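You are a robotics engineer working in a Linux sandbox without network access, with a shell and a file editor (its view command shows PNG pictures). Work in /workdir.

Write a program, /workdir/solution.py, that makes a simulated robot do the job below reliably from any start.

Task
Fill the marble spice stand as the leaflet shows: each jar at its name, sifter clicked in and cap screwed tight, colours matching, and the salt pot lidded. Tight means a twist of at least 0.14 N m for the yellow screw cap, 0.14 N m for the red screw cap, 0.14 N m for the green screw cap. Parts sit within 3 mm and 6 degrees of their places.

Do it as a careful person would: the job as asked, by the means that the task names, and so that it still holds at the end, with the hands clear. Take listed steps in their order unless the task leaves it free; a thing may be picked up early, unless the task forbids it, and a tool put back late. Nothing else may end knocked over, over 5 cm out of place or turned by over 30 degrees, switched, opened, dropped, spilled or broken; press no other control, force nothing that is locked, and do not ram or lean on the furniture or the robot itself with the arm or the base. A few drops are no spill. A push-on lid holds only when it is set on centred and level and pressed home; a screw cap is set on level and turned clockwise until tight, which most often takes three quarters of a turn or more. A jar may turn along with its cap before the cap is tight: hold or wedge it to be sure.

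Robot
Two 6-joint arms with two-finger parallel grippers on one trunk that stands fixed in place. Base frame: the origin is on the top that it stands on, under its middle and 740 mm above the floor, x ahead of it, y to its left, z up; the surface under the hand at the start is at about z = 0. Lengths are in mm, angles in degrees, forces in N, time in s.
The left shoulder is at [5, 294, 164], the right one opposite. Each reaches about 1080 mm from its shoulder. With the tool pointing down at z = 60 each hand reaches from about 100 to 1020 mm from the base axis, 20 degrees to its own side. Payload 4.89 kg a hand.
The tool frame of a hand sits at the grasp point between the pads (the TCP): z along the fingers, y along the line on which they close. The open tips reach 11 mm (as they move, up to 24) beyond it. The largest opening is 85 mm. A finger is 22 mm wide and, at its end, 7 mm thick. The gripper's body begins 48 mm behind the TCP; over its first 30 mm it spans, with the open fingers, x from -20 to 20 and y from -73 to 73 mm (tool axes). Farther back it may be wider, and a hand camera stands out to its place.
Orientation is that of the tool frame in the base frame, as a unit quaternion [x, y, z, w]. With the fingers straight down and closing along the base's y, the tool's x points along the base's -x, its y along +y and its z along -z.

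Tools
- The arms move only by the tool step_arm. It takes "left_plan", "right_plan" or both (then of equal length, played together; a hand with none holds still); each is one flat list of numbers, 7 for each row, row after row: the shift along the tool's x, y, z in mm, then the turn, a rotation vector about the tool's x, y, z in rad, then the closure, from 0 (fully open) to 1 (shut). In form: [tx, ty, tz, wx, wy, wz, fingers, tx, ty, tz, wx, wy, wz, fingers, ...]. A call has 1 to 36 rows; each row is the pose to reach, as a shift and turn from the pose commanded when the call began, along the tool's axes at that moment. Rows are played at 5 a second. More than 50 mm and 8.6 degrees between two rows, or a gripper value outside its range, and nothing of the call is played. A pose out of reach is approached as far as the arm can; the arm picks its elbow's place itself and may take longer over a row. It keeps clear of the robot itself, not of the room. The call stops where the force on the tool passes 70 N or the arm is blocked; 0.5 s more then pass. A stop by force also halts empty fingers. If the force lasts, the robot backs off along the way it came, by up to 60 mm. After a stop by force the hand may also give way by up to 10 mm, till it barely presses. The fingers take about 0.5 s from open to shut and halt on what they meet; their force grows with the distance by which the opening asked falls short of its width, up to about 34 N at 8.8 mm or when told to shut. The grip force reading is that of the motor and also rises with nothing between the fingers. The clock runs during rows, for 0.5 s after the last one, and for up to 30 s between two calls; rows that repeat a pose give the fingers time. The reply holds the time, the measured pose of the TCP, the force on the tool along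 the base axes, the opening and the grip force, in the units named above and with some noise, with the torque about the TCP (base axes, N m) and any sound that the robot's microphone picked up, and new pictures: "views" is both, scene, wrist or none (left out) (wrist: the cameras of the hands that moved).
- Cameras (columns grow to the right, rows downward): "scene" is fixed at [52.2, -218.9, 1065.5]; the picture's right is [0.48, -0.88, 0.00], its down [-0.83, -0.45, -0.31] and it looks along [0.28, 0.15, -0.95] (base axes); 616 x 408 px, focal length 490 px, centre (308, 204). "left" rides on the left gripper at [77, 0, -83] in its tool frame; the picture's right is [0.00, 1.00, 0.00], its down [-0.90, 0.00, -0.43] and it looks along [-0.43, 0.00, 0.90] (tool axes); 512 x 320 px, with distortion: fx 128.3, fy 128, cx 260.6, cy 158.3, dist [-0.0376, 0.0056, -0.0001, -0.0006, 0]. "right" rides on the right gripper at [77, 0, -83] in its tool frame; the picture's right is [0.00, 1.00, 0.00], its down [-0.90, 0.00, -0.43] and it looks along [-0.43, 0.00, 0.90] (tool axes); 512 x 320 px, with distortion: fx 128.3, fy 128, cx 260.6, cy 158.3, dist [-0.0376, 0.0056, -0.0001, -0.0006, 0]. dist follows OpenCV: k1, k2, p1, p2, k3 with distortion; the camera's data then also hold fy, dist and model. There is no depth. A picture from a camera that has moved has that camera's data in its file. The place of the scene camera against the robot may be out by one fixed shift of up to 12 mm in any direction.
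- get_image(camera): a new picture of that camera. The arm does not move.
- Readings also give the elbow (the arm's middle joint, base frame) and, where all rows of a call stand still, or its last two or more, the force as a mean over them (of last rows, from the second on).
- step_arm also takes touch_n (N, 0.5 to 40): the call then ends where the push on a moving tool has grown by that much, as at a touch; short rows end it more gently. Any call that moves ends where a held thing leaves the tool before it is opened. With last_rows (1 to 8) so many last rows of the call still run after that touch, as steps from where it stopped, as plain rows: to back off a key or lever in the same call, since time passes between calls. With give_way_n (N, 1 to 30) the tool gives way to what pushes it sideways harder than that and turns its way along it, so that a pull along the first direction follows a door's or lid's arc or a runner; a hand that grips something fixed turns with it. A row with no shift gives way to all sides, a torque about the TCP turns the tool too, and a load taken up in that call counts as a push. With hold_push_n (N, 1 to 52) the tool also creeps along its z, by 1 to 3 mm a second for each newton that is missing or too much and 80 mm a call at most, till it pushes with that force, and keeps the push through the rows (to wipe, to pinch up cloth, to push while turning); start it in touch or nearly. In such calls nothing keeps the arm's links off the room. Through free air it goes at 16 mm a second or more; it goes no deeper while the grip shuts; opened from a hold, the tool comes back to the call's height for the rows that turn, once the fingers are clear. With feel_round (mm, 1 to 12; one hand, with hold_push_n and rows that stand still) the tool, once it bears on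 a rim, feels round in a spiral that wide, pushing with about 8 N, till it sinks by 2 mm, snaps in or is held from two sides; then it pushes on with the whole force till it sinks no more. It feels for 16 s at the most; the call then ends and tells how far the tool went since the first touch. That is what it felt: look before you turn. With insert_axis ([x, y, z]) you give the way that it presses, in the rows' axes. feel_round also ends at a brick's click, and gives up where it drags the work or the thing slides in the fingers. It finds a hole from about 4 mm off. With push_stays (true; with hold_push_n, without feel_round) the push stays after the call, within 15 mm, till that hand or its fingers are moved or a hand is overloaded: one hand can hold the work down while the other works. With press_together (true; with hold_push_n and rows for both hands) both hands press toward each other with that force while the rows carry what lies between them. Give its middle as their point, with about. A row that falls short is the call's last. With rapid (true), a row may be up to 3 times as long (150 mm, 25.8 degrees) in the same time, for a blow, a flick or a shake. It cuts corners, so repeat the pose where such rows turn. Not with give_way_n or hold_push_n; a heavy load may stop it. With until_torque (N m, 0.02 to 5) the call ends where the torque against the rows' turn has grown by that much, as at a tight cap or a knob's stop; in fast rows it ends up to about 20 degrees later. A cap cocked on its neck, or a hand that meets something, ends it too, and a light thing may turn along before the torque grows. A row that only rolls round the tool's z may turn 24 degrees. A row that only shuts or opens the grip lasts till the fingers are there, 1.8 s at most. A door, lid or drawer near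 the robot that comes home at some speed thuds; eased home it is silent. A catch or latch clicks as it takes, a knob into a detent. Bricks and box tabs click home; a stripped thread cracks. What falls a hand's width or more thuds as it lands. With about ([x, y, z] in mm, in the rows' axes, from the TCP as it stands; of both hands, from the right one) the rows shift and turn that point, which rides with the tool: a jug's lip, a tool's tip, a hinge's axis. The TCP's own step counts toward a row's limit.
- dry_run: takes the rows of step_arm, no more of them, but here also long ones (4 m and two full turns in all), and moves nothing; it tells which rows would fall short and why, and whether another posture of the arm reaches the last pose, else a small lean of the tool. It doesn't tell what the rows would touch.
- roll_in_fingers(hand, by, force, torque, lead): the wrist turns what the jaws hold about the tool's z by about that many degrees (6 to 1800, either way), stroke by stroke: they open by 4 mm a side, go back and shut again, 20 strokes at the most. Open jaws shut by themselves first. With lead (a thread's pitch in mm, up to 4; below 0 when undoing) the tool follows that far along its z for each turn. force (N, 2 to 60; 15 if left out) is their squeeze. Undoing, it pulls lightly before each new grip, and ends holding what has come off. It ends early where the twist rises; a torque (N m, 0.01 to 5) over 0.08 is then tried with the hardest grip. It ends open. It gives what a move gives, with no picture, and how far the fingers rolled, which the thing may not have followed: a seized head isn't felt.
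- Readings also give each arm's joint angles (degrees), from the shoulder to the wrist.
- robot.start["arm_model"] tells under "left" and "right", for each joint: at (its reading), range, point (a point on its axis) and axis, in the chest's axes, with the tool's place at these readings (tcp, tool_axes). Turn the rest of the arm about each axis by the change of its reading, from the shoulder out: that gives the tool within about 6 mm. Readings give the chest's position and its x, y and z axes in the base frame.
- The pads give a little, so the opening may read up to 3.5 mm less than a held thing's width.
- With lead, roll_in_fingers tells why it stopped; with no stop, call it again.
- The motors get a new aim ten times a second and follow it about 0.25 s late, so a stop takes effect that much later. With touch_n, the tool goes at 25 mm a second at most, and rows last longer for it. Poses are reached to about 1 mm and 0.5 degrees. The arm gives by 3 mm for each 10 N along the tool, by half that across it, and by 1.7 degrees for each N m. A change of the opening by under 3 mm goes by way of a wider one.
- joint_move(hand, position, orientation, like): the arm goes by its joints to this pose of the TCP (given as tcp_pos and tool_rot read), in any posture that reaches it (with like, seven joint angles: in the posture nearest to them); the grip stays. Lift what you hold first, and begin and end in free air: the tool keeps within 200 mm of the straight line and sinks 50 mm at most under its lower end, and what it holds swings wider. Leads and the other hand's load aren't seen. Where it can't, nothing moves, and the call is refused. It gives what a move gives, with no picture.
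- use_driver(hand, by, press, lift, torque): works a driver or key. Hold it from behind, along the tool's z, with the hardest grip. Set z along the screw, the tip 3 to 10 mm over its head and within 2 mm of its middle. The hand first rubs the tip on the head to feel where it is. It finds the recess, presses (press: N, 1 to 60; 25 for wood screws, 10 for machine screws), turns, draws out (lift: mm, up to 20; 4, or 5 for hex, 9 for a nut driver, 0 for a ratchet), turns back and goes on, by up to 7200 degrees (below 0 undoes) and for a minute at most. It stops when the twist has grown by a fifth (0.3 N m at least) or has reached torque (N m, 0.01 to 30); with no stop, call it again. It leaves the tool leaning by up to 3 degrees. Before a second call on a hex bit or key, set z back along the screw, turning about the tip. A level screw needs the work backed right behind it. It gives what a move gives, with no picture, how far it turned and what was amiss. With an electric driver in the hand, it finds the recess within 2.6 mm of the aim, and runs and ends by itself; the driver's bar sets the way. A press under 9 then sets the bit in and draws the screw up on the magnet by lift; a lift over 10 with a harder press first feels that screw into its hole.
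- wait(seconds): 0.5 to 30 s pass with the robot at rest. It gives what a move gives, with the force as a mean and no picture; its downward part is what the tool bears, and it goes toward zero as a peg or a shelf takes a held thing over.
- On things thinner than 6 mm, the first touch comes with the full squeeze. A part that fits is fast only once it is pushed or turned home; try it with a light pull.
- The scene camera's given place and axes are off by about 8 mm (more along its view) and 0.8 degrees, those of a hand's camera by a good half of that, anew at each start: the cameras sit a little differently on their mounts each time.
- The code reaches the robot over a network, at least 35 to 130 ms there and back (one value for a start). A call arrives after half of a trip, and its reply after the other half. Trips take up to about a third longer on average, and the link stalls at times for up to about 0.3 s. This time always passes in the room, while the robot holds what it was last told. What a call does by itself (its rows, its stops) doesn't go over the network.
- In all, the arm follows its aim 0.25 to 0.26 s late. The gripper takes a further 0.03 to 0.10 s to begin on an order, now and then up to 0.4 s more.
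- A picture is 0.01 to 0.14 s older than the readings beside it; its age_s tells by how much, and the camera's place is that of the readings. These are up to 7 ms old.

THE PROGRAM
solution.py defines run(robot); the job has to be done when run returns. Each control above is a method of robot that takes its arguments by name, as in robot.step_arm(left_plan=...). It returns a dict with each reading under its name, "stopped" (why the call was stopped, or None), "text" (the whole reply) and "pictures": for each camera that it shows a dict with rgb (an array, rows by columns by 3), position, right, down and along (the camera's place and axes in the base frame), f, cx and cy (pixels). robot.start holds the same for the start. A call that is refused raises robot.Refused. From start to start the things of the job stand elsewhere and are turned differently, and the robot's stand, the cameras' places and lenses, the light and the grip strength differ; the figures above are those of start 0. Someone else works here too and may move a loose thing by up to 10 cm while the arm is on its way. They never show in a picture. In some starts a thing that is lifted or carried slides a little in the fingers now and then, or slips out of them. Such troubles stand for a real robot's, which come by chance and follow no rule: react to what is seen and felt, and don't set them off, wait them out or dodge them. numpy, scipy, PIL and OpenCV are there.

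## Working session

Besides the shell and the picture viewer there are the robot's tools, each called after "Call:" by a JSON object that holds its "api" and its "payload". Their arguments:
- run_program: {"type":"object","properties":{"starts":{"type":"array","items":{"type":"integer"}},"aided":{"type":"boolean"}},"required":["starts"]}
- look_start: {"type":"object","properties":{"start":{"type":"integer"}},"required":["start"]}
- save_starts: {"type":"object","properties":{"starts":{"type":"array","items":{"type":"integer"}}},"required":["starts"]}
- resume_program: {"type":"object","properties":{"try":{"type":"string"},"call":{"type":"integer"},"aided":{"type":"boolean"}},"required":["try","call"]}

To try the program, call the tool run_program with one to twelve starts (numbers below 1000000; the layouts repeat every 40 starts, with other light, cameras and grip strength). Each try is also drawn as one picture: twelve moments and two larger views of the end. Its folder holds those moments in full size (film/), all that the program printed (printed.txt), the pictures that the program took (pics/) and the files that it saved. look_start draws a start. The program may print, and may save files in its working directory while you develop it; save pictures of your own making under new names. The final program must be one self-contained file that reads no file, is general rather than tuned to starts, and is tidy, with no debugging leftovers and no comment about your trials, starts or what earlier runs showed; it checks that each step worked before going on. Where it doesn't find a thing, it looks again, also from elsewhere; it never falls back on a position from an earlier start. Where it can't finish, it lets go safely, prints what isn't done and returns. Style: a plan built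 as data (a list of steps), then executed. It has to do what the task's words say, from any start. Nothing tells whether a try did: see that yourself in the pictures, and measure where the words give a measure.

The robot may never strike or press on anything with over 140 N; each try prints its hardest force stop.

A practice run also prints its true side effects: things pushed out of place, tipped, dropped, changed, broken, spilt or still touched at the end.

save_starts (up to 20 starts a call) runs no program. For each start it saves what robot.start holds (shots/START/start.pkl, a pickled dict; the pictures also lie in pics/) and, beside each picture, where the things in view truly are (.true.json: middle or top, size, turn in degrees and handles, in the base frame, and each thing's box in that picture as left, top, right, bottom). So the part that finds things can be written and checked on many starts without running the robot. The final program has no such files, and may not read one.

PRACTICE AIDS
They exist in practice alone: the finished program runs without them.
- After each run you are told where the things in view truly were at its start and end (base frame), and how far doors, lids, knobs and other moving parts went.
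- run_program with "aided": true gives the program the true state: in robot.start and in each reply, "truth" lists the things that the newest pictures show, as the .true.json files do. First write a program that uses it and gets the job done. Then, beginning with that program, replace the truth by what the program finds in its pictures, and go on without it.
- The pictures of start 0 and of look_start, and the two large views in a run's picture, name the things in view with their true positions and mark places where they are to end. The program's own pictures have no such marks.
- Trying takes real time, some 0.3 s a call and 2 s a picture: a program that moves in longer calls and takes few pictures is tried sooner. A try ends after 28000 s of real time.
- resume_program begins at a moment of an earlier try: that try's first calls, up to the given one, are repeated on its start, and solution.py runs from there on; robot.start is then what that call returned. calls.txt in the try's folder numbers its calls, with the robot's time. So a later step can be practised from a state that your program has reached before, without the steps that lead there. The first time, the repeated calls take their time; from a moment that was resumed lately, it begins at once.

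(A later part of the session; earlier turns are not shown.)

```bash
cd /workdir; cat src/00_head.py src/10_things.py src/20_arm.py src/30_hand.py
```

```text
"""Fill the marble spice stand: jars, sifters, screw caps, salt pot and lid.

Lengths are in mm and angles in degrees.  A pose is a 4 x 4 matrix.  The file holds, in this
order: geometry, the things of the job, the arms, the cameras, the skills and the plan.
"""
import copy
import itertools
from collections import namedtuple
from functools import cached_property, partial

import cv2
import numpy as np
from scipy.ndimage import gaussian_filter1d
from scipy.spatial.transform import Rotation

# ---------------------------------------------------------------------------------- geometry

X, Y, Z = np.eye(3)


class Trouble(Exception):
    """A step did not work out as expected."""


def unit(v):
    return v / np.maximum(np.linalg.norm(v, axis=-1, keepdims=True), 1e-9)


def turn(axis, degrees):
    return Rotation.from_rotvec(unit(np.asarray(axis, float)) * np.radians(degrees)).as_matrix()


def make_pose(position=(0, 0, 0), axes=None):
    pose = np.eye(4)
    pose[:3, 3] = position
    if axes is not None:
        pose[:3, :3] = axes
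    return pose


def small_pose(v):
    """The pose for a shift v[:3] and a rotation vector v[3:] in degrees."""
    return make_pose(v[:3], cv2.Rodrigues(np.radians(np.asarray(v[3:6], float)))[0])


def shifted(pose, shift):
    return make_pose(pose[:3, 3] + shift, pose[:3, :3])


def inverse(pose):
    return make_pose(-pose[:3, :3].T @ pose[:3, 3], pose[:3, :3].T)


def apply(pose, points):
    return np.asarray(points, float) @ pose[:3, :3].T + pose[:3, 3]


def difference(a, b):
    """Shift and rotation vector (degrees) from pose a to pose b, along the axes of a."""
    step = inverse(a) @ b
    return np.r_[step[:3, 3], np.degrees(Rotation.from_matrix(step[:3, :3]).as_rotvec())]


def heading(v):
    return np.degrees(np.arctan2(v[1], v[0]))


def wrapped(degrees, period=360):
    return (degrees + period / 2) % period - period / 2


def tilt_of(pose):
    return np.degrees(np.arccos(np.clip(pose[2, 2], -1, 1)))


def level(pose):
    """The same pose with its z axis swung upright the shortest way."""
    swing = turn(np.cross(pose[:3, 2], Z) + 1e-9 * X, tilt_of(pose))
    return make_pose(pose[:3, 3], swing @ pose[:3, :3])


def pointing_down(yaw, pitch=0.0):
    """Tool axes with the camera behind the heading yaw and the fingers pitched toward it."""
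    return turn(Z, yaw) @ turn(Y, -pitch) @ np.diag([-1.0, 1.0, -1.0])


def ring(count, offset=0.0):
    angles = (np.arange(count) + offset) * 2 * np.pi / count
    return np.c_[np.cos(angles), np.sin(angles), np.zeros(count)]


# ------------------------------------------------------------------------ the things of the job

# A thing's frame has its origin in the middle of its foot and z along its axis.  A piece is an
# upright cylinder or square prism.  A grip has a width, a height on the axis, a depth from the
# finger tips, a shift toward the pads' lower corner when they lean, and the step by which it can
# be turned; the first is the one to fit the thing with.  The seat is the height of the foot above
# the counter once the thing is fitted.  On its way there the thing meets its guide lead_in above
# the seat, and it comes to rest at most resting above it.
Piece = namedtuple('Piece', 'square radius bottom top')
Grip = namedtuple('Grip', 'width height depth aside step')
Kind = namedtuple('Kind', 'name pieces grips seat lead_in resting')
Solid = namedtuple('Solid', 'pose half round')

JAR = Kind('jar', [Piece(True, 22, 0, 72), Piece(False, 18, 72, 88)],
           [Grip(44, 55, 14, 0, 90), Grip(36, 82, 6, 4, 15), Grip(44, 30, 14, 0, 90)], 14, 26, 8)
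POT = Kind('pot', [Piece(False, 22, 0, 55)], [Grip(44, 43, 12, 0, 15)], 14, 26, 8)
CAP = Kind('cap', [Piece(False, 22, 0, 20)], [Grip(44, 12, 8, 4, 15)], 90, 15, 7)
SIFTER = Kind('sifter', [Piece(False, 14, 0, 7), Piece(False, 18, 7, 10)],
              [Grip(36, 8.5, 3.7, 4, 15)], 95, 7, 4.5)
LID = Kind('lid', [Piece(False, 16.5, 0, 8), Piece(False, 23, 8, 14), Piece(False, 9, 14, 28)],
           [Grip(18, 23.5, 7, 4, 15)], 61, 8, 4)
UPSIDE_DOWN_GRIPS = {'cap': Grip(44, 8, 8, -4, 15), 'sifter': Grip(28, 1.5, 2.1, -7, 15),
                     'lid': Grip(46, 11, 6, -4, 15)}

SPICE_PAINTS = {'yellow': 'ochre', 'red': 'red', 'green': 'olive'}
NECK_BORE, POT_BORE, CAP_BORE = 15.5, 18.5, 18.5
LABEL_HEIGHT, LABEL_HALF = 45.8, (16.3, 9.3)

STAND_HALF = np.array([155.0, 40.0, 20.0])
STAND_TOP = 40.0
POCKETS = {'yellow': -112.5, 'red': -37.5, 'green': 37.5, 'blue': 112.5}
STRIP_Y, STRIP_HALF = -33.0, (21.9, 3.8)
BOARD_TOP = 8.0
BOARD_HALVES = {'left': np.array([110.0, 95.0, 0.0]), 'right': np.array([120.0, 110.0, 0.0])}
DISH_HALF = np.array([65.0, 102.0, 16.0])
LEAFLET_WIDTH, LEAFLET_LENGTH, LEAFLET_LEAN = 420.0, 297.0, 27.0


def box(low, high, frame=np.eye(4)):
    low, high = np.array(low, float), np.array(high, float)
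    return Solid(frame @ make_pose((low + high) / 2), (high - low) / 2, False)


def rod(a, b, radius):
    a, b = np.array(a, float), np.array(b, float)
    along = unit(b - a)
    across = unit(np.cross(Y, along))
    axes = np.c_[across, np.cross(along, across), along]
    half = np.array([radius, radius, np.linalg.norm(b - a) / 2])
    return Solid(make_pose((a + b) / 2, axes), half, True)


class Solids:
    """Boxes and cylinders that stand in the way of the robot or of its view."""

    def __init__(self, solids):
        self.middles = np.array([s.pose[:3, 3] for s in solids])
        self.axes = np.array([s.pose[:3, :3] for s in solids])
        self.halves = np.array([s.half for s in solids])
        self.round = np.array([s.round for s in solids])

    def gaps(self, balls):
        """How far each of the balls (rows of x, y, z, radius) stays from the nearest solid."""
        local = (balls[None, :, :3] - self.middles[:, None]) @ self.axes
        out = np.abs(local) - self.halves[:, None]
        radial = np.hypot(local[self.round, :, 0], local[self.round, :, 1])
        out[self.round, :, 0] = radial - self.halves[self.round, :1]
        out[self.round, :, 1] = -1e3
        distance = np.linalg.norm(np.maximum(out, 0), axis=2) + np.minimum(out.max(axis=2), 0)
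        return distance.min(axis=0) - balls[:, 3]

    def hide(self, eye, points):
        """Whether the line of sight from eye to each of the points runs through a solid."""
        start = (eye - self.middles[:, None]) @ self.axes
        step = (points - eye) @ self.axes + 1e-9
        ends = (np.array([-1, 1])[:, None, None, None] * self.halves[:, None] - start) / step
        enter, leave = ends.min(axis=0).max(axis=2), ends.max(axis=0).min(axis=2)
        nearest = -(start * step)[..., :2].sum(axis=2) / (step[..., :2] ** 2).sum(axis=2)
        nearest = np.minimum(np.maximum(nearest, np.maximum(enter, 0)), np.minimum(leave, 1))
        radial = np.linalg.norm((start + nearest[..., None] * step)[..., :2], axis=2)
        inside = ~self.round[:, None] | (radial < self.halves[:, :1])
        return ((np.maximum(enter, 0) < np.minimum(leave, 1)) & inside).any(axis=0)


class Part:
    """A loose part; pose is None as long as it is not found, and tried lists earlier grasps."""

    def __init__(self, name, kind, colour):
        self.name, self.kind, self.colour = name, kind, colour
        self.paint = SPICE_PAINTS[colour] if kind is JAR else colour
        self.pocket = 'blue' if kind is LID else colour
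        self.pose, self.flat, self.fitted = None, False, False
        self.tried = []

    @property
    def height(self):
        return self.kind.pieces[-1].top

    @property
    def widest(self):
        return max(self.kind.pieces, key=lambda piece: piece.radius)

    @property
    def middle(self):
        return apply(self.pose, Z * self.height / 2)

    def solids(self, pose):
        return [Solid(pose @ make_pose(Z * (p.bottom + p.top) / 2),
                      np.array([p.radius, p.radius, (p.top - p.bottom) / 2]), not p.square)
                for p in self.kind.pieces]

    def corners(self):
        """Points along the edges of the part, in its own frame."""
        points = []
        for piece in self.kind.pieces:
            outline = ring(16)
            if piece.square:
                outline /= np.abs(outline).max(axis=1, keepdims=True)
            points += [outline * piece.radius + Z * z for z in (piece.bottom, piece.top)]
        return np.vstack(points)

    def balls(self):
        corners = self.corners()[::2]
        return np.c_[corners, np.zeros(len(corners))]

    def lowest(self, pose):
        return apply(pose, self.corners())[:, 2].min()


class Room:
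    """What is known of the counter and of all that stands on it."""

    def __init__(self):
        self.stand = None
        self.leaflet = None
        self.dish = None
        self.boards = {}
        self.touched = []
        self.left_wall = 580.0
        parts = [Part(f'{spice} jar', JAR, colour) for spice, colour in
                 (('turmeric', 'yellow'), ('paprika', 'red'), ('parsley', 'green'))]
        parts += [Part(f'{colour} {kind.name}', kind, colour)
                  for kind in (SIFTER, CAP) for colour in ('yellow', 'red', 'green')]
        parts += [Part('salt pot', POT, 'blue'), Part('salt pot lid', LID, 'brown')]
        self.parts = {part.name: part for part in parts}
        self.play = {colour: np.eye(4) for colour in POCKETS}

    def seat(self, part):
        """The pose of the part when fitted, given how its jar or pot sits in the pocket."""
        place = make_pose((POCKETS[part.pocket], 0, part.kind.seat))
        return self.stand @ place @ self.play[part.pocket]

    def loose_parts(self):
        return [part for part in self.parts.values() if part.pose is not None and not part.fitted]

    def stack(self, part):
        """The parts that are fitted in the same pocket, from the bottom up."""
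        return [p for p in self.parts.values() if p.fitted and p.pocket == part.pocket]

    def under(self, part):
        """The parts that this one lies on, if it lies on top of its jar or pot."""
        near = np.linalg.norm(part.pose[:3, 3] - self.seat(part)[:3, 3]) < 25
        return self.stack(part) if near else []

    def landing(self, part, pose):
        """Where the part would come to rest if it fell straight down from pose."""
        obstacles = self.obstacles([part])
        while part.lowest(pose) > 4 and obstacles.gaps(place_balls(pose, part.balls())).min() > 0:
            pose = shifted(pose, -2 * Z)
        return pose

    def place_stand(self, pose):
        self.stand = pose
        for part in self.parts.values():
            if part.fitted:
                part.pose = self.seat(part)

    def beside_boards(self, points):
        """How far points lie outside the boards, seen from above; below zero on a board."""
        slabs = [Solid(pose, BOARD_HALVES[side] + Z * 1e3, False)
                 for side, pose in self.boards.items()]
        return Solids(slabs).gaps(np.c_[points, np.zeros(len(points))])

    def ground(self, points, margin=0.0):
        return np.where(self.beside_boards(points) < margin, BOARD_TOP, 0.0)

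    def furniture(self):
        solids = [box((-400, self.left_wall, -50), (900, 1200, 1500)),
                  box((685, -1200, -50), (1200, 1200, 1500)),
                  rod((0, 0, 0), (0, 0, 90), 55),
                  box((-130, -26, 80), (75, 26, 108)),
                  rod((0, 0, 100), (-200, 0, 800), 20)]
        if self.leaflet is not None:
            half = LEAFLET_WIDTH / 2
            face = self.leaflet @ make_pose(axes=turn(Y, LEAFLET_LEAN))
            solids += [box((0, -half, 0), (30, half, LEAFLET_LENGTH), face),
                       box((0, -half, 0), (193, half, 6), self.leaflet),
                       box((90, -half, 0), (193, half, 170), self.leaflet)]
        if self.dish is not None:
            solids.append(box(-DISH_HALF * [1, 1, 0], DISH_HALF * [1, 1, 2], self.dish))
        return solids + self.touched

    def obstacles(self, without=()):
        solids = self.furniture()
        if self.stand is not None and 'stand' not in without:
            solids.append(Solid(self.stand @ make_pose(Z * STAND_HALF[2]), STAND_HALF, False))
        for part in self.parts.values():
            if part.pose is not None and part not in without:
                solids += part.solids(part.pose)
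        return Solids(solids)


# -------------------------------------------------------------------------------- the arm model

MIRROR = {'left': np.array([1.0, -1.0, 1.0]), 'right': np.ones(3)}
SHOULDER = np.array([60.0, -420.0, 164.0])
UPPER_ARM, FOREARM, WRIST_OFFSET, WRIST_LINK, TOOL_LENGTH = 425.0, 392.0, 134.0, 100.0, 242.0
JOINT_LOW = np.array([-166, -92, 8, -60, 20, -168])
JOINT_HIGH = np.array([166, 108, 162.5, 265, 160, 168])
OPEN = 85.0
BASES = {side: np.array([(*(SHOULDER * mirror)[:2], z, 65 if z < 60 else 51)
                         for z in (0, 24, 48, 78, 108, 138, 168, 198)])
         for side, mirror in MIRROR.items()}
# The robot keeps these balls, which stand for the open hand, a margin away from its own body.
GUARDED = np.array([(x, side * y, 10.6, 0) for x in (-11, 11) for y in (42.5, 49.5)
                    for side in (1, -1)]
                   + [(0, 57, -47, 21), (0, -57, -47, 21), (0, 0, -95, 47), (0, 0, -135, 42),
                      (82, 0, -105, 18)])
SELF_MARGIN, ARM_MARGIN = 40.0, 36.0


def joints_for(side, pose):
    """Joint angles that put the tool at pose with the elbow up, or None if there are none."""
    mirror = MIRROR[side]
    x, z = pose[:3, 0] * mirror, pose[:3, 2] * mirror
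    wrist = pose[:3, 3] * mirror - TOOL_LENGTH * z - SHOULDER
    radius = np.hypot(wrist[0], wrist[1])
    if radius <= WRIST_OFFSET:
        return None
    pan = np.arctan2(wrist[1], wrist[0]) - np.arcsin(WRIST_OFFSET / radius)
    ahead, aside = np.array([[np.cos(pan), np.sin(pan), 0], [-np.sin(pan), np.cos(pan), 0]])
    link = unit(np.cross(z, aside))
    end = wrist - WRIST_LINK * link
    out, up = end @ ahead, end[2]
    cosine = (out ** 2 + up ** 2 - UPPER_ARM ** 2 - FOREARM ** 2) / (2 * UPPER_ARM * FOREARM)
    if abs(cosine) > 1:
        return None
    elbow = np.arccos(cosine)
    lift = np.arctan2(out, up) - np.arctan2(FOREARM * np.sin(elbow), UPPER_ARM + FOREARM * cosine)
    joints = np.degrees([pan, lift, elbow, lift + elbow + np.arctan2(link[2], link @ ahead),
                         np.arccos(z @ aside), np.arctan2(np.cross(x, link) @ z, -link @ x)])
    return joints if np.all((joints > JOINT_LOW) & (joints < JOINT_HIGH)) else None


def tip_reach(width):
    """How far the finger tips reach beyond the tool's centre at this opening."""
    return 57.15 * np.sqrt(1 - (width / 114.3 - 0.1) ** 2) - 32.8


def finger_balls(width):
    tip = tip_reach(width)
    return np.array([(x, side * (width / 2 + radius), tip - back, radius)
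                     for side in (1, -1) for x in (-7.5, 0, 7.5)
                     for back, radius in ((3.5, 3.5), (12, 4), (22, 5), (33, 6))])


def knuckle_balls(width):
< truncated lines 359-390 >
... + UPPER_ARM * (np.sin(lift) * ahead + np.cos(lift) * Z)
        end = knee + FOREARM * (np.sin(lift + elbow) * ahead + np.cos(lift + elbow) * Z)
        link = np.cos(bend - lift - elbow) * ahead + np.sin(bend - lift - elbow) * Z
        wrist = end + WRIST_LINK * link + WRIST_OFFSET * aside
        z = np.cos(swing) * aside + np.sin(swing) * np.cross(aside, link)
        x = -np.cos(roll) * link + np.sin(roll) * np.cross(link, z)

        def chain(a, b, radius, count):
            share = np.linspace(0, 1, count)[:, None]
            return np.c_[(a + share * (b - a)) * mirror, np.full(count, radius)]

        self.tool = make_pose((wrist + TOOL_LENGTH * z) * mirror,
                              np.c_[x * mirror, np.cross(z * mirror, x * mirror), z * mirror])
        self.upper_arm = chain(SHOULDER + 138 * aside, knee + 138 * aside, 52, 18)
        self.post = np.vstack([BASES[side], self.upper_arm])
        self.hull = chain(SHOULDER + 118 * aside, knee + 138 * aside, 75, 8)
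        self.housing = chain(SHOULDER + 60 * aside, SHOULDER + 150 * aside, 60, 4)
        self.forearm = np.vstack([chain(knee + 27 * aside, knee + 147 * aside, 56, 4),
                                  chain(knee + 7 * aside, end + 7 * aside, 39, 12)])
        self.wrist = np.vstack([chain(end - 13 * aside, end + 127 * aside, 40, 5),
                                chain(wrist - 110 * link, wrist + 10 * link, 40, 5),
                                chain(wrist - 20 * z, wrist + 70 * z, 40, 4)])
        self.palm = place_balls(self.tool, palm_balls(width))
        self.fingers = place_balls(self.tool, finger_balls(width))
        self.front = np.vstack([self.wrist, place_balls(self.tool, GUARDED)])
        self.links = np.vstack([self.upper_arm, self.housing, self.forearm, self.front])

    def self_gap(self):
        """Room left before the hand comes nearer to the robot's body than it is allowed to."""
        return min(ball_gap(self.front, self.post) - SELF_MARGIN,
                   ball_gap(self.front, self.housing) - 10,
                   ball_gap(self.links, self.other_base) - SELF_MARGIN - 2)

    def gap_to(self, other):
        return ball_gap(self.links, other.links) - ARM_MARGIN

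    def room_gap(self, obstacles):
        arm = np.vstack([self.hull, self.forearm, self.wrist, self.palm])
        return min(obstacles.gaps(arm).min() - 8, obstacles.gaps(self.fingers).min(),
                   (arm[:, 2] - arm[:, 3]).min() - BOARD_TOP - 6)


# ------------------------------------------------------------------------------ moving the hands

ROW_SHIFT, ROW_TURN, CALL_ROWS, CALL_TURN = 42.0, 7.5, 34, 160.0
CRUISE = 122.0          # fingers and loads travel at this height, above all loose things
TRAVEL_GAP = 12.0


def rows_needed(a, b, shift=ROW_SHIFT):
    step = difference(a, b)
    return max(np.linalg.norm(step[:3]) / shift, np.linalg.norm(step[3:]) / ROW_TURN)


def straight(a, b, shift=ROW_SHIFT):
    """Poses on the straight way from a to b, one for each row."""
    count, step = int(rows_needed(a, b, shift)) + 1, difference(a, b)
    return [a @ small_pose(step * i / count) for i in range(1, count + 1)]


def backed(pose, distance):
    return pose @ make_pose(-Z * distance)


def thinned(poses):
    """Those poses after the first that are needed as rows."""
    kept = poses[:1]
    for pose, following in zip(poses[1:], poses[2:]):
        if rows_needed(kept[-1], following) > 1:
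            kept.append(pose)
    return kept[1:] + poses[-1:]


class Rig:
    """The robot, its latest readings and the room as it knows it."""

    def __init__(self, robot):
        self.robot, self.reading = robot, dict(robot.start)
        self.room = Room()
        self.left, self.right = Hand(self, 'left'), Hand(self, 'right')
        self.left.other, self.right.other = self.right, self.left
        self.hands = [self.left, self.right]

    def call(self, control, **arguments):
        try:
            reply = getattr(self.robot, control)(**arguments)
        except self.robot.Refused as refusal:
            raise Trouble(f'{control} was refused: {refusal}') from refusal
        self.reading.update(reply)
        for hand in self.hands:
            hand.width = min(hand.read('grip_width'), OPEN)
        return reply

    def go_home(self):
        """Take both hands home, each making way for the other where that is needed."""
        for hand in self.hands * 2:
            home = next(hand.perches()).tool
            if rows_needed(hand.pose, home) > 1:
                hand.reach(home)


class Hand:
    """One arm with its gripper and camera; load is the part held and hold its pose in the tool."""

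    def __init__(self, rig, side):
        self.rig, self.room, self.side, self.other = rig, rig.room, side, None
        self.width = self.opening = OPEN
        self.load, self.hold, self.grip = None, None, None
        self.mount = np.zeros(6)

    def read(self, name):
        return self.rig.reading[f'{self.side}_{name}']

    @property
    def pose(self):
        axes = Rotation.from_quat(self.read('tool_rot')).as_matrix()
        return make_pose(self.read('tcp_pos'), axes)

    @property
    def posture(self):
        return Posture(self.side, np.delete(self.read('joint angles'), 2), self.width)

    def bearing_of(self, point):
        return heading(point - SHOULDER * MIRROR[self.side])

    def distance_to(self, points):
        return np.linalg.norm((points - SHOULDER * MIRROR[self.side])[..., :2], axis=-1)

    def supposing(self, width, load=None, hold=None):
        """A copy of the hand with another opening and load, to plan with."""
        hand = copy.copy(self)
        hand.width, hand.load, hand.hold = width, load, hold
        return hand

    def posture_at(self, pose):
        joints = joints_for(self.side, pose)
        return None if joints is None else Posture(self.side, joints, self.width)

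    def postures_to(self, start, goal):
        """Postures along a straight way, or None if a part of it is out of reach."""
        postures = [self.posture_at(pose) for pose in straight(start, goal, 20)]
        return None if None in postures else postures

    def underside(self, pose):
        """Height of the lowest point of fingers and load with the tool at pose."""
        low = (place_balls(pose, finger_balls(self.width)) @ [0, 0, 1, -1]).min()
        return min(low, self.load.lowest(pose @ self.hold)) if self.load else low

    def clear(self, postures, obstacles, gap, spare=0.0):
        """Whether arm and load keep gap to the obstacles, and spare to the robot, throughout."""
        for posture in postures:
            if posture is None or posture.self_gap() < spare or posture.room_gap(obstacles) < gap:
                return False
            if self.load:
                balls = place_balls(posture.tool @ self.hold, self.load.balls())
                if min(obstacles.gaps(balls).min(), ball_gap(balls, posture.post)) < gap:
                    return False
        return True

    def can_pass(self, poses, obstacles, gap=2.0):
        """Whether the straight ways from each of the poses to the next are clear."""
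        ways = (self.postures_to(a, b) for a, b in zip(poses, poses[1:]))
        return (self.clear([self.posture_at(poses[-1]), self.posture_at(poses[0])], obstacles, gap)
                and all(way and self.clear(way, obstacles, gap) for way in ways))

    def raised(self, pose, height=CRUISE):
        return shifted(pose, Z * max(height - self.underside(pose), 0))

    def swing(self, stops, step):
        """Postures from each of the stops to the next, with all joints turning evenly."""
        for a, b in zip(stops, stops[1:]):
            count = int(np.abs(b.joints - a.joints) @ [1, 1, 1, 0.5, 0.5, 0.3] / step) + 1
            for joints in np.linspace(a.joints, b.joints, count + 1)[1:]:
                yield Posture(self.side, joints, self.width)

    def perches(self):
        """Postures high over the counter, to rest in or to pass through; the first is home."""
        mirror = MIRROR[self.side]
        for height, radius, bearing in itertools.product(
                (300, 440, 600), (380, 520), (0, 25, -25, 50, -50, 75, -75, 100, -100)):
            place = (SHOULDER * [1, 1, 0] + radius * turn(Z, bearing) @ X + height * Z) * mirror
            posture = self.posture_at(make_pose(place, pointing_down(bearing * mirror[1])))
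            if posture and abs(place[1]) < 780:
                yield posture

    def routes(self, goal, avoid=None):
        """Clear ways that lead up, across and down to goal, each as a list of postures."""
        obstacles, here = self.room.obstacles([self.load]), self.posture
        nearest = min(here.gap_to(avoid) - 1, 0) if avoid else None

        def free(postures, gap, spare):
            return postures is not None and all(
                self.clear([p], obstacles, gap, spare) and not (avoid and p.gap_to(avoid) < nearest)
                for p in postures)

        if not self.clear([self.posture_at(goal)], obstacles, 2):
            return
        legs = []
        for height in (CRUISE, 180, 280):
            top = self.raised(goal, height)
            up = self.postures_to(self.pose, self.raised(self.pose, height))
            down, over = self.postures_to(top, goal), self.posture_at(top)
            if over and free(down, 2, 0):
                legs.append(([here] + (up if free(up, -2, -3) else []), [over] + down))
        for perch, (up, down) in itertools.product([None, *self.perches()], legs):
            stops = [up[-1], perch, down[0]] if perch else [up[-1], down[0]]
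            gap = min(TRAVEL_GAP, *(p.room_gap(obstacles) - 2 for p in (up[-1], down[0])))
            spare = min(TRAVEL_GAP, *(p.self_gap() - 1 for p in (up[-1], down[0])))
            if all(free(self.swing(stops, step), gap, spare) for step in (20, 3)):
                yield [*up, *self.swing(stops, 1.5), *down[1:]]

    def refuges(self, postures, margin=0.0):
        """Postures that leave room for the other arm in all of these; None stands for staying."""
        def gap(mine):
            return min(p.gap_to(mine) for p in postures)

        here, obstacles = self.posture, self.room.obstacles([self.load])
        if gap(here) > margin:
            return [None]
        gaps = {perch: gap(perch) for perch in self.perches() if self.clear([perch], obstacles, 12)}
        return sorted((perch for perch in gaps if gaps[perch] > margin), key=lambda perch:
                      np.abs(perch.joints - here.joints)[:3].sum() - 4 * min(gaps[perch], 80))

    def has_room(self, poses):
        """Whether the other arm could keep well away from this one at all of these poses."""
        return bool(self.other.refuges([self.posture_at(pose) for pose in poses], 15))

    def follow(self, way):
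        self.play(thinned([posture.tool for posture in way]))

    def retire(self, perch):
        """Go to the perch if that can be done with the other arm where it is."""
        way = next(self.routes(perch.tool, self.other.posture), None)
        if way:
            self.follow(way)
        return way is not None

    def give_way(self, postures):
        """Leave room for the other arm in all of these postures; tells whether that worked."""
        return any(perch is None or self.retire(perch) for perch in self.refuges(postures)[:6])

    def claim(self, poses):
        """Have the other arm leave room for this one at all of these poses."""
        postures = [posture for posture in map(self.posture_at, poses) if posture]
        if postures and not self.other.give_way(postures):
            raise Trouble(f'the {self.other.side} arm cannot get out of the way')

    def play(self, poses, **options):
        """Run the tool through poses.  Gives the last reply; only a touch may end it early."""
        while True:
            here = self.pose
            rows = [difference(here, pose) for pose in poses[:CALL_ROWS]]
            rows = list(itertools.takewhile(lambda r: np.linalg.norm(r[3:]) < CALL_TURN, rows))
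            plan = [float(number) for row in rows + rows[-1:]
                    for number in (*row[:3], *np.radians(row[3:]), 1 - self.opening / OPEN)]
            reply = self.rig.call('step_arm', **{f'{self.side}_plan': plan}, **options)
            if self.load and self.width < self.grip.width - 6:
                part, self.load = self.load, None
                part.pose, part.flat = self.room.landing(part, self.pose @ self.hold), False
                raise Trouble(f'the {part.name} has left the fingers')
            if options and (reply['stopped'] or len(rows) == len(poses)):
                return reply
            if reply['stopped'] or rows_needed(self.pose, poses[len(rows) - 1]) > 0.4:
                raise Trouble(f'the {self.side} arm was held up: {reply["stopped"]}')
            poses = poses[len(rows):]
            if not poses:
                return reply

    def reach(self, goal, onward=()):
        """Go to goal if there is a clear way, with room made for the poses that follow it."""
        ahead = [posture for posture in map(self.posture_at, onward) if posture]
        for way in itertools.islice(self.routes(goal), 5):
            if self.other.give_way(way[::-3] + ahead):
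                self.follow(way)
                return True
        return False

    def travel(self, goal, onward=()):
        """Go to goal, by way of both arms' homes if they block each other."""
        if not self.reach(goal, onward):
            self.rig.go_home()
            if not self.reach(goal, onward):
                raise Trouble(f'there is no clear way for the {self.side} hand')

    def slide(self, goal, shift=ROW_SHIFT, **options):
        """Go straight to goal."""
        self.claim(straight(self.pose, goal, 20))
        return self.play(straight(self.pose, goal, shift), **options)

    def settle(self, goal):
        """Go straight to goal and correct what is left of the way."""
        for _ in range(4):
            self.slide(goal)
            step = difference(self.pose, goal)
            if np.linalg.norm(step[:2]) < 0.7 and np.linalg.norm(step[3:]) < 0.5:
                return

    def feel(self, goal, force=5.0, shift=ROW_SHIFT):
        """Go slowly toward goal; tells whether something was touched on the way."""
        return bool(self.slide(goal, shift, touch_n=force)['stopped'])

    def lower(self, goal):
        if self.feel(goal):
            raise Trouble(f'the {self.side} hand has touched something on its way down')

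    def withdraw(self, back=0.0):
        """Go back along the fingers and then up to cruising height."""
        poses = [self.pose, backed(self.pose, back)]
        poses.append(self.raised(poses[-1]))
        poses = straight(*poses[:2], 15) + straight(*poses[1:])
        self.claim(poses)
        self.play(poses)

    def set_fingers(self, opening):
        self.opening = float(np.clip(opening, 0, OPEN))
        self.play([self.pose] * 2)
```

```bash
cd /workdir; sed -n 55,90p src/20_arm.py; cat src/40_view.py src/50_search.py
```

```text
def knuckle_balls(width):
    """The inner links, which come nearer together than the fingers do."""
    return np.array([(x, side * (width / 2 + out), tip_reach(width) - back, 6)
                     for side in (1, -1) for x in (-14, 0, 14) for back, out in ((58, 6), (70, 2))])


def palm_balls(width):
    balls = [(0, 0, -68, 20), (0, 0, -100, 44), (0, 0, -135, 42), (-42, 0, -105, 15),
             (58, 0, -108, 10), (82, 0, -96, 20)]
    for side in (1, -1):
        balls += [(0, side * (width / 2 + 13), tip_reach(width) - 48, 14),
                  (0, side * 24, -68, 20), (0, side * (45 + width / 10), -60, 20)]
    return np.array(balls, float)


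def place_balls(pose, balls):
    return np.c_[apply(pose, balls[:, :3]), balls[:, 3]]


def ball_gap(a, b):
    distance = np.linalg.norm(a[:, None, :3] - b[None, :, :3], axis=2)
    return (distance - a[:, None, 3] - b[None, :, 3]).min()


class Posture:
    """An arm at given joint angles, as balls in the base frame."""

    def __init__(self, side, joints, width):
        pan, lift, elbow, bend, swing, roll = np.radians(joints)
        self.joints, mirror = joints, MIRROR[side]
        self.other_base = BASES[side] * [1, -1, 1, 1]
        ahead, aside = np.array([[np.cos(pan), np.sin(pan), 0], [-np.sin(pan), np.cos(pan), 0]])
        knee = SHOULDER + UPPER_ARM * (np.sin(lift) * ahead + np.cos(lift) * Z)
        end = knee + FOREARM * (np.sin(lift + elbow) * ahead + np.cos(lift + elbow) * Z)
        link = np.cos(bend - lift - elbow) * ahead + np.sin(bend - lift - elbow) * Z
        wrist = end + WRIST_LINK * link + WRIST_OFFSET * aside
# ---------------------------------------------------------------------------------------- views

CAMERA = np.array([77.0, 0.0, -83.0])
CAMERA_AXES = np.array([[0, -0.903, -0.43], [1, 0, 0], [0, -0.43, 0.903]])

# For each paint: the hues at which it sets in, is full, begins to fade and is gone, and the
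# saturations at which it sets in and is full.
PAINTS = {'yellow': ((38, 42, 64, 74), (0.12, 0.3)), 'ochre': ((22, 28, 42, 50), (0.45, 0.62)),
          'red': ((-24, -12, 14, 20), (0.12, 0.35)), 'green': ((75, 95, 150, 170), (0.08, 0.25)),
          'blue': ((195, 208, 232, 250), (0.1, 0.3)), 'brown': ((6, 15, 31, 36), (0.06, 0.2)),
          'olive': ((43, 53, 95, 115), (0.08, 0.2))}


def ramp(values, low, high):
    return np.clip((values - low) / (high - low), 0, 1)


def grid(xs, ys, z):
    return np.stack(np.meshgrid(xs, ys, [z], indexing='ij'), axis=-1)[:, :, 0].astype(float)


def pick_up(image, pixels):
    """The values of an image at an array of pixels with two leading axes."""
    return cv2.remap(image, pixels.astype(np.float32), None, cv2.INTER_LINEAR)


def hand_solids(width):
    """Fingers, knuckles and palm in the tool's frame, as far as they block the hand's camera."""
    tip, solids = tip_reach(width), [box((-38, -45, -150), (38, 45, -62))]
    for side in (1, -1):
        mirror = np.diag([1.0, side, 1.0, 1.0])
        solids += [box((-11.5, width / 2, tip - 40), (11.5, width / 2 + 8, tip + 0.5), mirror),
                   box((-15, width / 2 + 2, tip - 58), (15, width / 2 + 24, tip - 34), mirror),
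                   box((-20, width / 2, -90), (20, 54 + width / 4, tip - 52), mirror),
                   box((-20, 8 + width / 5, -90), (20, 50, tip - 66), mirror)]
    return solids


class Outlook:
    """Where things show to a hand's camera when the tool is at a given pose."""

    def __init__(self, hand, tool, posture):
        picture = hand.rig.robot.start['pictures'][hand.side]
        self.rows, self.columns = picture['rgb'].shape[:2]
        self.lens = picture['f'], picture['fy'], picture['cx'], picture['cy'], picture['dist']
        self.tool, self.mount = tool, hand.mount
        self.nominal = tool @ make_pose(CAMERA, CAMERA_AXES)
        self.arms = np.vstack([posture.post, posture.housing, posture.forearm,
                               BASES[hand.other.side]])
        self.fingers = [Solid(tool @ s.pose, s.half, False) for s in hand_solids(hand.width)]
        load = hand.load.solids(tool @ hand.hold) if hand.load else []
        self.in_front = Solids(self.fingers + load)

    def camera(self, mount=None):
        return self.nominal @ small_pose(self.mount if mount is None else mount)

    @property
    def eye(self):
        return self.camera()[:3, 3]

    def pixels(self, points, mount=None):
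        """Columns and rows at which points show; far outside the picture if they do not."""
        local = apply(inverse(self.camera(mount)), points)
        depth = np.maximum(local[..., 2], np.hypot(local[..., 0], local[..., 1]) / 3.2 + 1e-6)
        x, y = local[..., 0] / depth, local[..., 1] / depth
        fx, fy, cx, cy, (k1, k2, p1, p2, _) = self.lens
        r2 = x * x + y * y
        scale = 1 + k1 * r2 + k2 * r2 * r2
        return np.stack([fx * (x * scale + 2 * p1 * x * y + p2 * (r2 + 2 * x * x)) + cx,
                         fy * (y * scale + 2 * p2 * x * y + p1 * (r2 + 2 * y * y)) + cy], axis=-1)

    def sees(self, points, obstacles=None):
        """Whether points lie in the picture with nothing that is known in front of them."""
        pixels, eye = self.pixels(points), self.eye
        seen = np.all((pixels > 3) & (pixels < [self.columns - 4, self.rows - 4]), axis=1)
        seen[seen] = ~self.in_front.hide(eye, points[seen])
        rays, balls = points[seen] - eye, self.arms[:, :3] - eye
        along = unit(rays) @ balls.T
        missed = (balls ** 2).sum(axis=1) - along ** 2 > self.arms[:, 3] ** 2
        reach = np.linalg.norm(rays, axis=1, keepdims=True)
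        seen[seen] = (missed | (along < 0) | (along > reach)).all(axis=1)
        if obstacles is not None:
            seen[seen] = ~obstacles.hide(eye, points[seen])
        return seen


class View(Outlook):
    """A new picture from a hand's camera."""

    def __init__(self, hand):
        picture = hand.rig.call('get_image', camera=hand.side)['pictures'][hand.side]
        super().__init__(hand, hand.pose, hand.posture)
        axes = Rotation.from_matrix(np.c_[picture['right'], picture['down'], picture['along']])
        self.nominal[:3, :3] = axes.as_matrix()
        self.arms = np.vstack([self.arms, hand.other.posture.links, hand.other.posture.palm])
        self.side, self.rgb, self.layers = hand.side, np.asarray(picture['rgb'], np.float32), {}

    def of_load(self):
        """The same view, with the load as a thing to look at rather than as a hindrance."""
        view = copy.copy(self)
        view.in_front = Solids(self.fingers)
        vars(view).pop('unblocked', None)
        return view

    @cached_property
    def unblocked(self):
        """An image that is 1 where the robot does not block the view."""
        rows, columns = self.rows, self.columns
        fx, fy, cx, cy, distortion = self.lens
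        pixels = grid(np.arange(3.5, columns, 8), np.arange(3.5, rows, 8), 0)
        rays = cv2.undistortPoints(pixels[..., :2].reshape(-1, 1, 2),
                                   np.array([[fx, 0, cx], [0, fy, cy], [0, 0, 1]]), distortion)
        rays = unit(np.c_[rays[:, 0], np.ones(len(rays))])
        seen = self.sees(apply(self.camera(), rays * 900)).reshape(pixels.shape[:2]).T
        return ramp(cv2.resize(seen.astype(np.float32), (columns, rows)), 0.5, 1)

    @cached_property
    def hsv(self):
        """Hue, saturation and value, scaled so that the counter is a grey of value 1."""
        counter = grid(range(60, 441, 20), range(-480, 481, 20), 0).reshape(-1, 3)
        counter = counter[self.sees(counter)]
        colours = pick_up(self.rgb, self.pixels(counter)[None])[0] if len(counter) else []
        greys = [c + 1 for c in colours if np.ptp(c) < 0.28 * c.max()] or [np.full(3, 80.0)]
        cast = np.median([c / c.mean() for c in greys], axis=0)
        grey = cast * np.median(np.mean(greys, axis=1))
        balanced = np.minimum(self.rgb / grey, 255 / grey.max())    # overexposed channels end alike
        hue, saturation, value = cv2.split(cv2.cvtColor(balanced.astype(np.float32),
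                                                        cv2.COLOR_RGB2HSV))
        hue += 12 * (saturation - 0.5)      # in the shade, yellow turns deeper and more orange
        return (hue + 60) % 360 - 60, saturation, value

    def layer(self, paint):
        """An image of how much each pixel looks like this paint, from 0 to 1.

        White is lighter than the counter as a whole, pale is lighter than what lies around it.
        """
        if paint not in self.layers:
            hue, saturation, value = self.hsv
            if paint == 'white':
                layer = ramp(value * (1 - saturation), 1.0, 1.7) * ramp(saturation, 0.35, 0.2)
            elif paint == 'light':
                layer = np.log(np.clip(value, 0.6, 1.8)) * (1 - self.layer('white'))
            elif paint == 'pale':
                pale = cv2.GaussianBlur(value * (1 - saturation), (0, 0), 0.6)
                ground = cv2.blur(cv2.morphologyEx(pale, cv2.MORPH_OPEN, np.ones((23, 23))), (9, 9))
                layer = ramp(pale / (ground + 0.25), 1.05, 1.6) * ramp(saturation, 0.4, 0.22)
            else:
                hues, saturations = PAINTS[paint]
                layer = (ramp(hue, *hues[:2]) * ramp(hue, hues[3], hues[2])
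                         * ramp(saturation, *saturations))
                strength = layer * saturation * value
                fringe = 0.2 * cv2.dilate(strength, np.ones((5, 5)))
                layer = layer * ramp(strength - fringe, 0.05, 0.18)
            self.layers[paint] = layer.astype(np.float32)
        return self.layers[paint]


# ----------------------------------------------------------------------- rough poses from colours

# A patch is a set of surface points with their normals and the gain for each paint seen on them.
# A sketch is a list of patches, and the corners of a body with the gains for paints just around it.
Patch = namedtuple('Patch', 'points normals gains')
Sketch = namedtuple('Sketch', 'patches corners around')
# A clue is a spot or ring of paint at one of some heights; anchor is its place on the part's axis
# and tilts holds pairs of a tilt that goes with it and the step by which to try headings.
Clue = namedtuple('Clue', 'paint heights radius anchor tilts')


def patch(faces, **gains):
    """A patch from pairs of points and their normals."""
    faces = [np.broadcast_arrays(np.reshape(points, (-1, 3)), normals) for points, normals in faces]
    return Patch(*map(np.vstack, zip(*faces)), gains)


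def jar_sketch(part):
    def faces(heights):
        return [(grid([22], (-11, 0, 11), z) @ turn(Z, angle).T, turn(Z, angle) @ X)
                for z in heights for angle in (0, 90, 180, 270)]

    white, coloured = {'pale': 0.3, part.paint: -0.2}, {part.paint: 0.3, 'pale': -0.15}
    neck = [(ring(8) * 18 + Z * 80, ring(8)), (ring(10) * 17 + Z * 88, Z)]
    ends = [(ring(4) * 14, -Z), (ring(4, 0.5) * 26 + Z * 62, Z)]
    return Sketch([patch(neck, **white), patch(faces((40, 51)), **white),
                   patch(faces((59,)), **{part.colour: 0.3, 'pale': -0.15}),
                   patch(faces((12, 29, 67)) + ends, **coloured)],
                  part.corners()[::2], {part.paint: -0.3, 'pale': -0.15})


def part_sketch(part):
    if part.kind is JAR:
        return jar_sketch(part)
    piece = part.widest
    rim = ring(12) * (piece.radius - 2.5)
    ends = rim if part.kind is POT else np.vstack([rim, ring(6) * piece.radius * 0.65])
    faces = [(ends + Z * piece.top, Z), (ends + Z * piece.bottom, -Z)]
    faces += [(ring(10) * p.radius + Z * z, ring(10))
              for p in part.kind.pieces for z in np.arange(p.bottom + 5, p.top - 3, 11)]
    return Sketch([patch(faces, **{part.paint: 1})], part.corners(), {part.paint: -1})


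def stand_sketch():
    frame = [(grid(np.linspace(-145, 145, 9), [32], STAND_TOP), Z),
             (grid(np.linspace(-148, 148, 5), (-30, -10, 12), STAND_TOP), Z)]
    strips = [patch([(grid((x - 14, x, x + 14), [STRIP_Y], STAND_TOP), Z)], **{colour: 0.1})
              for colour, x in POCKETS.items()]
    pockets = patch([(grid(list(POCKETS.values()), (-8, 8), STAND_TOP), Z)], white=-0.2)
    corners = np.array(list(itertools.product((-160, 160), (-45, 45), (0, STAND_TOP))), float)
    return Sketch([patch(frame, white=0.8), pockets] + strips, corners, {'white': -0.5})


def leaflet_sketch():
    lean, half = turn(Y, LEAFLET_LEAN), LEAFLET_WIDTH / 2
    across = np.linspace(-1, 1, 11) * (half - 12)

    def face(ys, heights):
        return [(grid([0], ys, z) @ lean.T, lean @ -X) for z in heights]

    return Sketch([patch(face(across, [9]), white=0.5),
                   patch(face((half - 8, 8 - half), (20, 50, 80)), white=0.5),
                   patch([(grid([-12], across, 0), Z)], white=-0.5),
                   patch(face((half + 14, -half - 14), (10, 30, 50)), white=-0.5)], None, {})


def slab_sketch(half, height, paint):
    outline = ring(40) / np.abs(ring(40)).max(axis=1, keepdims=True)
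    return Sketch([patch([(outline * (half - side * inset) + Z * height, Z) for inset in (4, 12)],
                         **{paint: side}) for side in (1, -1)], None, {})


def likeness(views, sketch, poses):
    """How well each of the poses makes the sketch agree with the views; 1 is a full match."""
    axes, origins = poses[:, :3, :3].transpose(0, 2, 1), poses[:, None, :3, 3]
    sums = np.zeros((2, len(sketch.patches) + 1, len(poses)))

    def add(index, view, pixels, weights, gains):
        weights = weights * pick_up(view.unblocked, pixels)
        values = sum(gain * pick_up(view.layer(paint), pixels) for paint, gain in gains.items())
        sums[:, index] += (weights * values).mean(axis=1), weights.mean(axis=1)

    for view in views:
        nearness = (300 / np.linalg.norm(view.eye - origins, axis=2)) ** 2
        for index, (points, normals, gains) in enumerate(sketch.patches):
            points = points @ axes + origins
            facing = (unit(view.eye - points) * (normals @ axes)).sum(axis=2)
            add(index, view, view.pixels(points), ramp(facing, 0.1, 0.6) * nearness, gains)
        if sketch.around:
            corners, out = view.pixels(sketch.corners @ axes + origins), ring(14)[:, :2]
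            outline = np.take_along_axis(corners, (corners @ out.T).argmax(axis=1)[..., None], 1)
            outline = outline + 2.0 * out
            between = [outline + share * (np.roll(outline, 1, axis=1) - outline)
                       for share in (0, 1 / 3, 2 / 3)]
            add(-1, view, np.hstack(between), nearness, sketch.around)
    return (sums[0] / (sums[1] + 0.02)).sum(axis=0)


def evolve(views, sketch, poses, spread, pivot=np.zeros(3), rounds=7):
    """Breed the best of the poses by ever smaller random changes; gives the pose and its score."""
    random = np.random.default_rng(0)
    poses = np.array(poses)
    scores = likeness(views, sketch, poses)
    for size in np.geomspace(1, 0.2, rounds):
        best = np.argsort(-scores)[:10]
        changes = random.normal(size=(120, 6)) * spread * size
        steps = np.tile(np.eye(4), (len(changes), 1, 1))
        steps[:, :3, :3] = Rotation.from_rotvec(np.radians(changes[:, 3:])).as_matrix()
        steps[:, :3, 3] = changes[:, :3] + pivot - steps[:, :3, :3] @ pivot
        young = np.repeat(poses[best], len(changes) // len(best), axis=0) @ steps
        poses = np.concatenate([poses[best], young])
        scores = np.r_[scores[best], likeness(views, sketch, young)]
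    return poses[scores.argmax()], scores.max()


def mosaic(views, points, image_of):
    """The mean over the views of an image's values at a grid of points."""
    total, weight = np.zeros(points.shape[:2]), 0.05
    for view in views:
        pixels = view.pixels(points)
        nearness = (300 / np.linalg.norm(points - view.eye, axis=2)) ** 2
        share = pick_up(view.unblocked, pixels) * nearness
        total, weight = total + share * pick_up(image_of(view), pixels), weight + share
    return total / weight


def clues(part):
    """What gives the part away when it stands or leans, and when it lies."""
    standing, lying = ((0, 360), (20, 45)), ((90, 15), (68, 30))
    if part.kind is JAR:
        return [Clue('pale', (88, 96), 17, 88, standing), Clue(part.paint, (35,), 0, 20, lying)]
    if part.kind is POT:
        return [Clue('blue', (55, 63), 20, 55, standing), Clue('blue', (30,), 0, 27, lying)]
    height = part.kind.grips[0].height
    return [Clue(part.paint, (height + 6,), 0, height, standing)]


def spots(views, clue, obstacles, near, count=6):
    """Places outside the obstacles where a spot or ring of the clue's paint stands out."""
    step = 4
    radii = np.hypot(*np.mgrid[-10:11, -10:11]) * step
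    inner = np.exp(-((radii - clue.radius) / (4 if clue.radius else 14)) ** 2)
    outer = np.exp(-((radii - clue.radius) / (12 if clue.radius else 34)) ** 2)
    found = []
    for z in clue.heights:
        points = grid(range(-60, 680, step), range(-660, 700, step), z)
        contrast = cv2.filter2D(mosaic(views, points, lambda view: view.layer(clue.paint)), -1,
                                inner / inner.sum() - outer / outer.sum())
        peaks = (contrast == cv2.dilate(contrast, np.ones((9, 9)))) & (contrast > 0.05)
        found += zip(contrast[peaks], points[peaks])
    chosen = []
    for _, point in sorted(found, key=lambda spot: -spot[0]):
        if (len(chosen) < count and obstacles.gaps(np.r_[point, 6][None])[0] > 0
                and (near is None or np.linalg.norm((point - near)[:2]) < 150)
                and all(np.linalg.norm((point - other)[:2]) > 25 for other in chosen)):
            chosen.append(point)
    return chosen


def resting_poses(part, clue, spot):
    """Poses in which the part might rest so that its clue shows at spot."""
    poses = []
    for tilt, step in clue.tilts:
        for yaw in range(0, 90, 15) if part.kind is JAR and tilt == 0 else range(0, 360, step):
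            axes = turn(Z, yaw) @ turn(Y, tilt)
            pose = make_pose(spot - axes[:, 2] * clue.anchor, axes)
            pose = shifted(pose, Z * (BOARD_TOP / 2 - part.lowest(pose)))
            poses += [shifted(pose, shift) for shift in [0 * X, *ring(5) * (4 if clue.radius else 8)]]
    return poses


def best_views(views, point, obstacles, count):
    """The nearest of the views that show the surroundings of point."""
    around = point + np.vstack([ring(6) * 25, [Z * 25]])
    views = [view for view in views if view.sees(around, obstacles).mean() > 0.7]
    return sorted(views, key=lambda view: np.linalg.norm(view.eye - point))[:count]


def search_stand(views):
    random = np.random.default_rng(0)
    sketch = stand_sketch()
    poses = np.array([make_pose((x, y, 0), turn(Z, yaw)) for x, y, yaw in
                      random.uniform((130, -280, 0), (480, 300, 180), (3000, 3))])
    found = []
    for pose in poses[np.argsort(-likeness(views, sketch, poses))[:4]]:
        for yaw in (0, 180):
            starts = [pose @ make_pose(X * x, turn(Z, yaw)) for x in range(-90, 91, 15)]
            found.append(evolve(views, sketch, starts, (14, 10, 0, 0, 0, 6)))
    return max(found, key=lambda match: match[1])


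def search_level(views, sketch, xs, ys, yaws=(0,)):
    """The best pose for a thing that stands about square to the robot."""
    poses = [make_pose(point, turn(Z, yaw))
             for point in grid(xs, ys, 0).reshape(-1, 3) for yaw in yaws]
    return evolve(views, sketch, poses, (8, 8, 0, 0, 0, 4), rounds=9)


def search_left_wall(views):
    """Where the pale wall begins at the counter's left end."""
    ys = np.arange(540, 900, 5)
    white = np.median(mosaic(views, grid(range(150, 550, 20), ys, 0), lambda v: v.hsv[2]), axis=0)
    return ys[gaussian_filter1d(np.log(white + 0.1), 2, order=1).argmax()]
```

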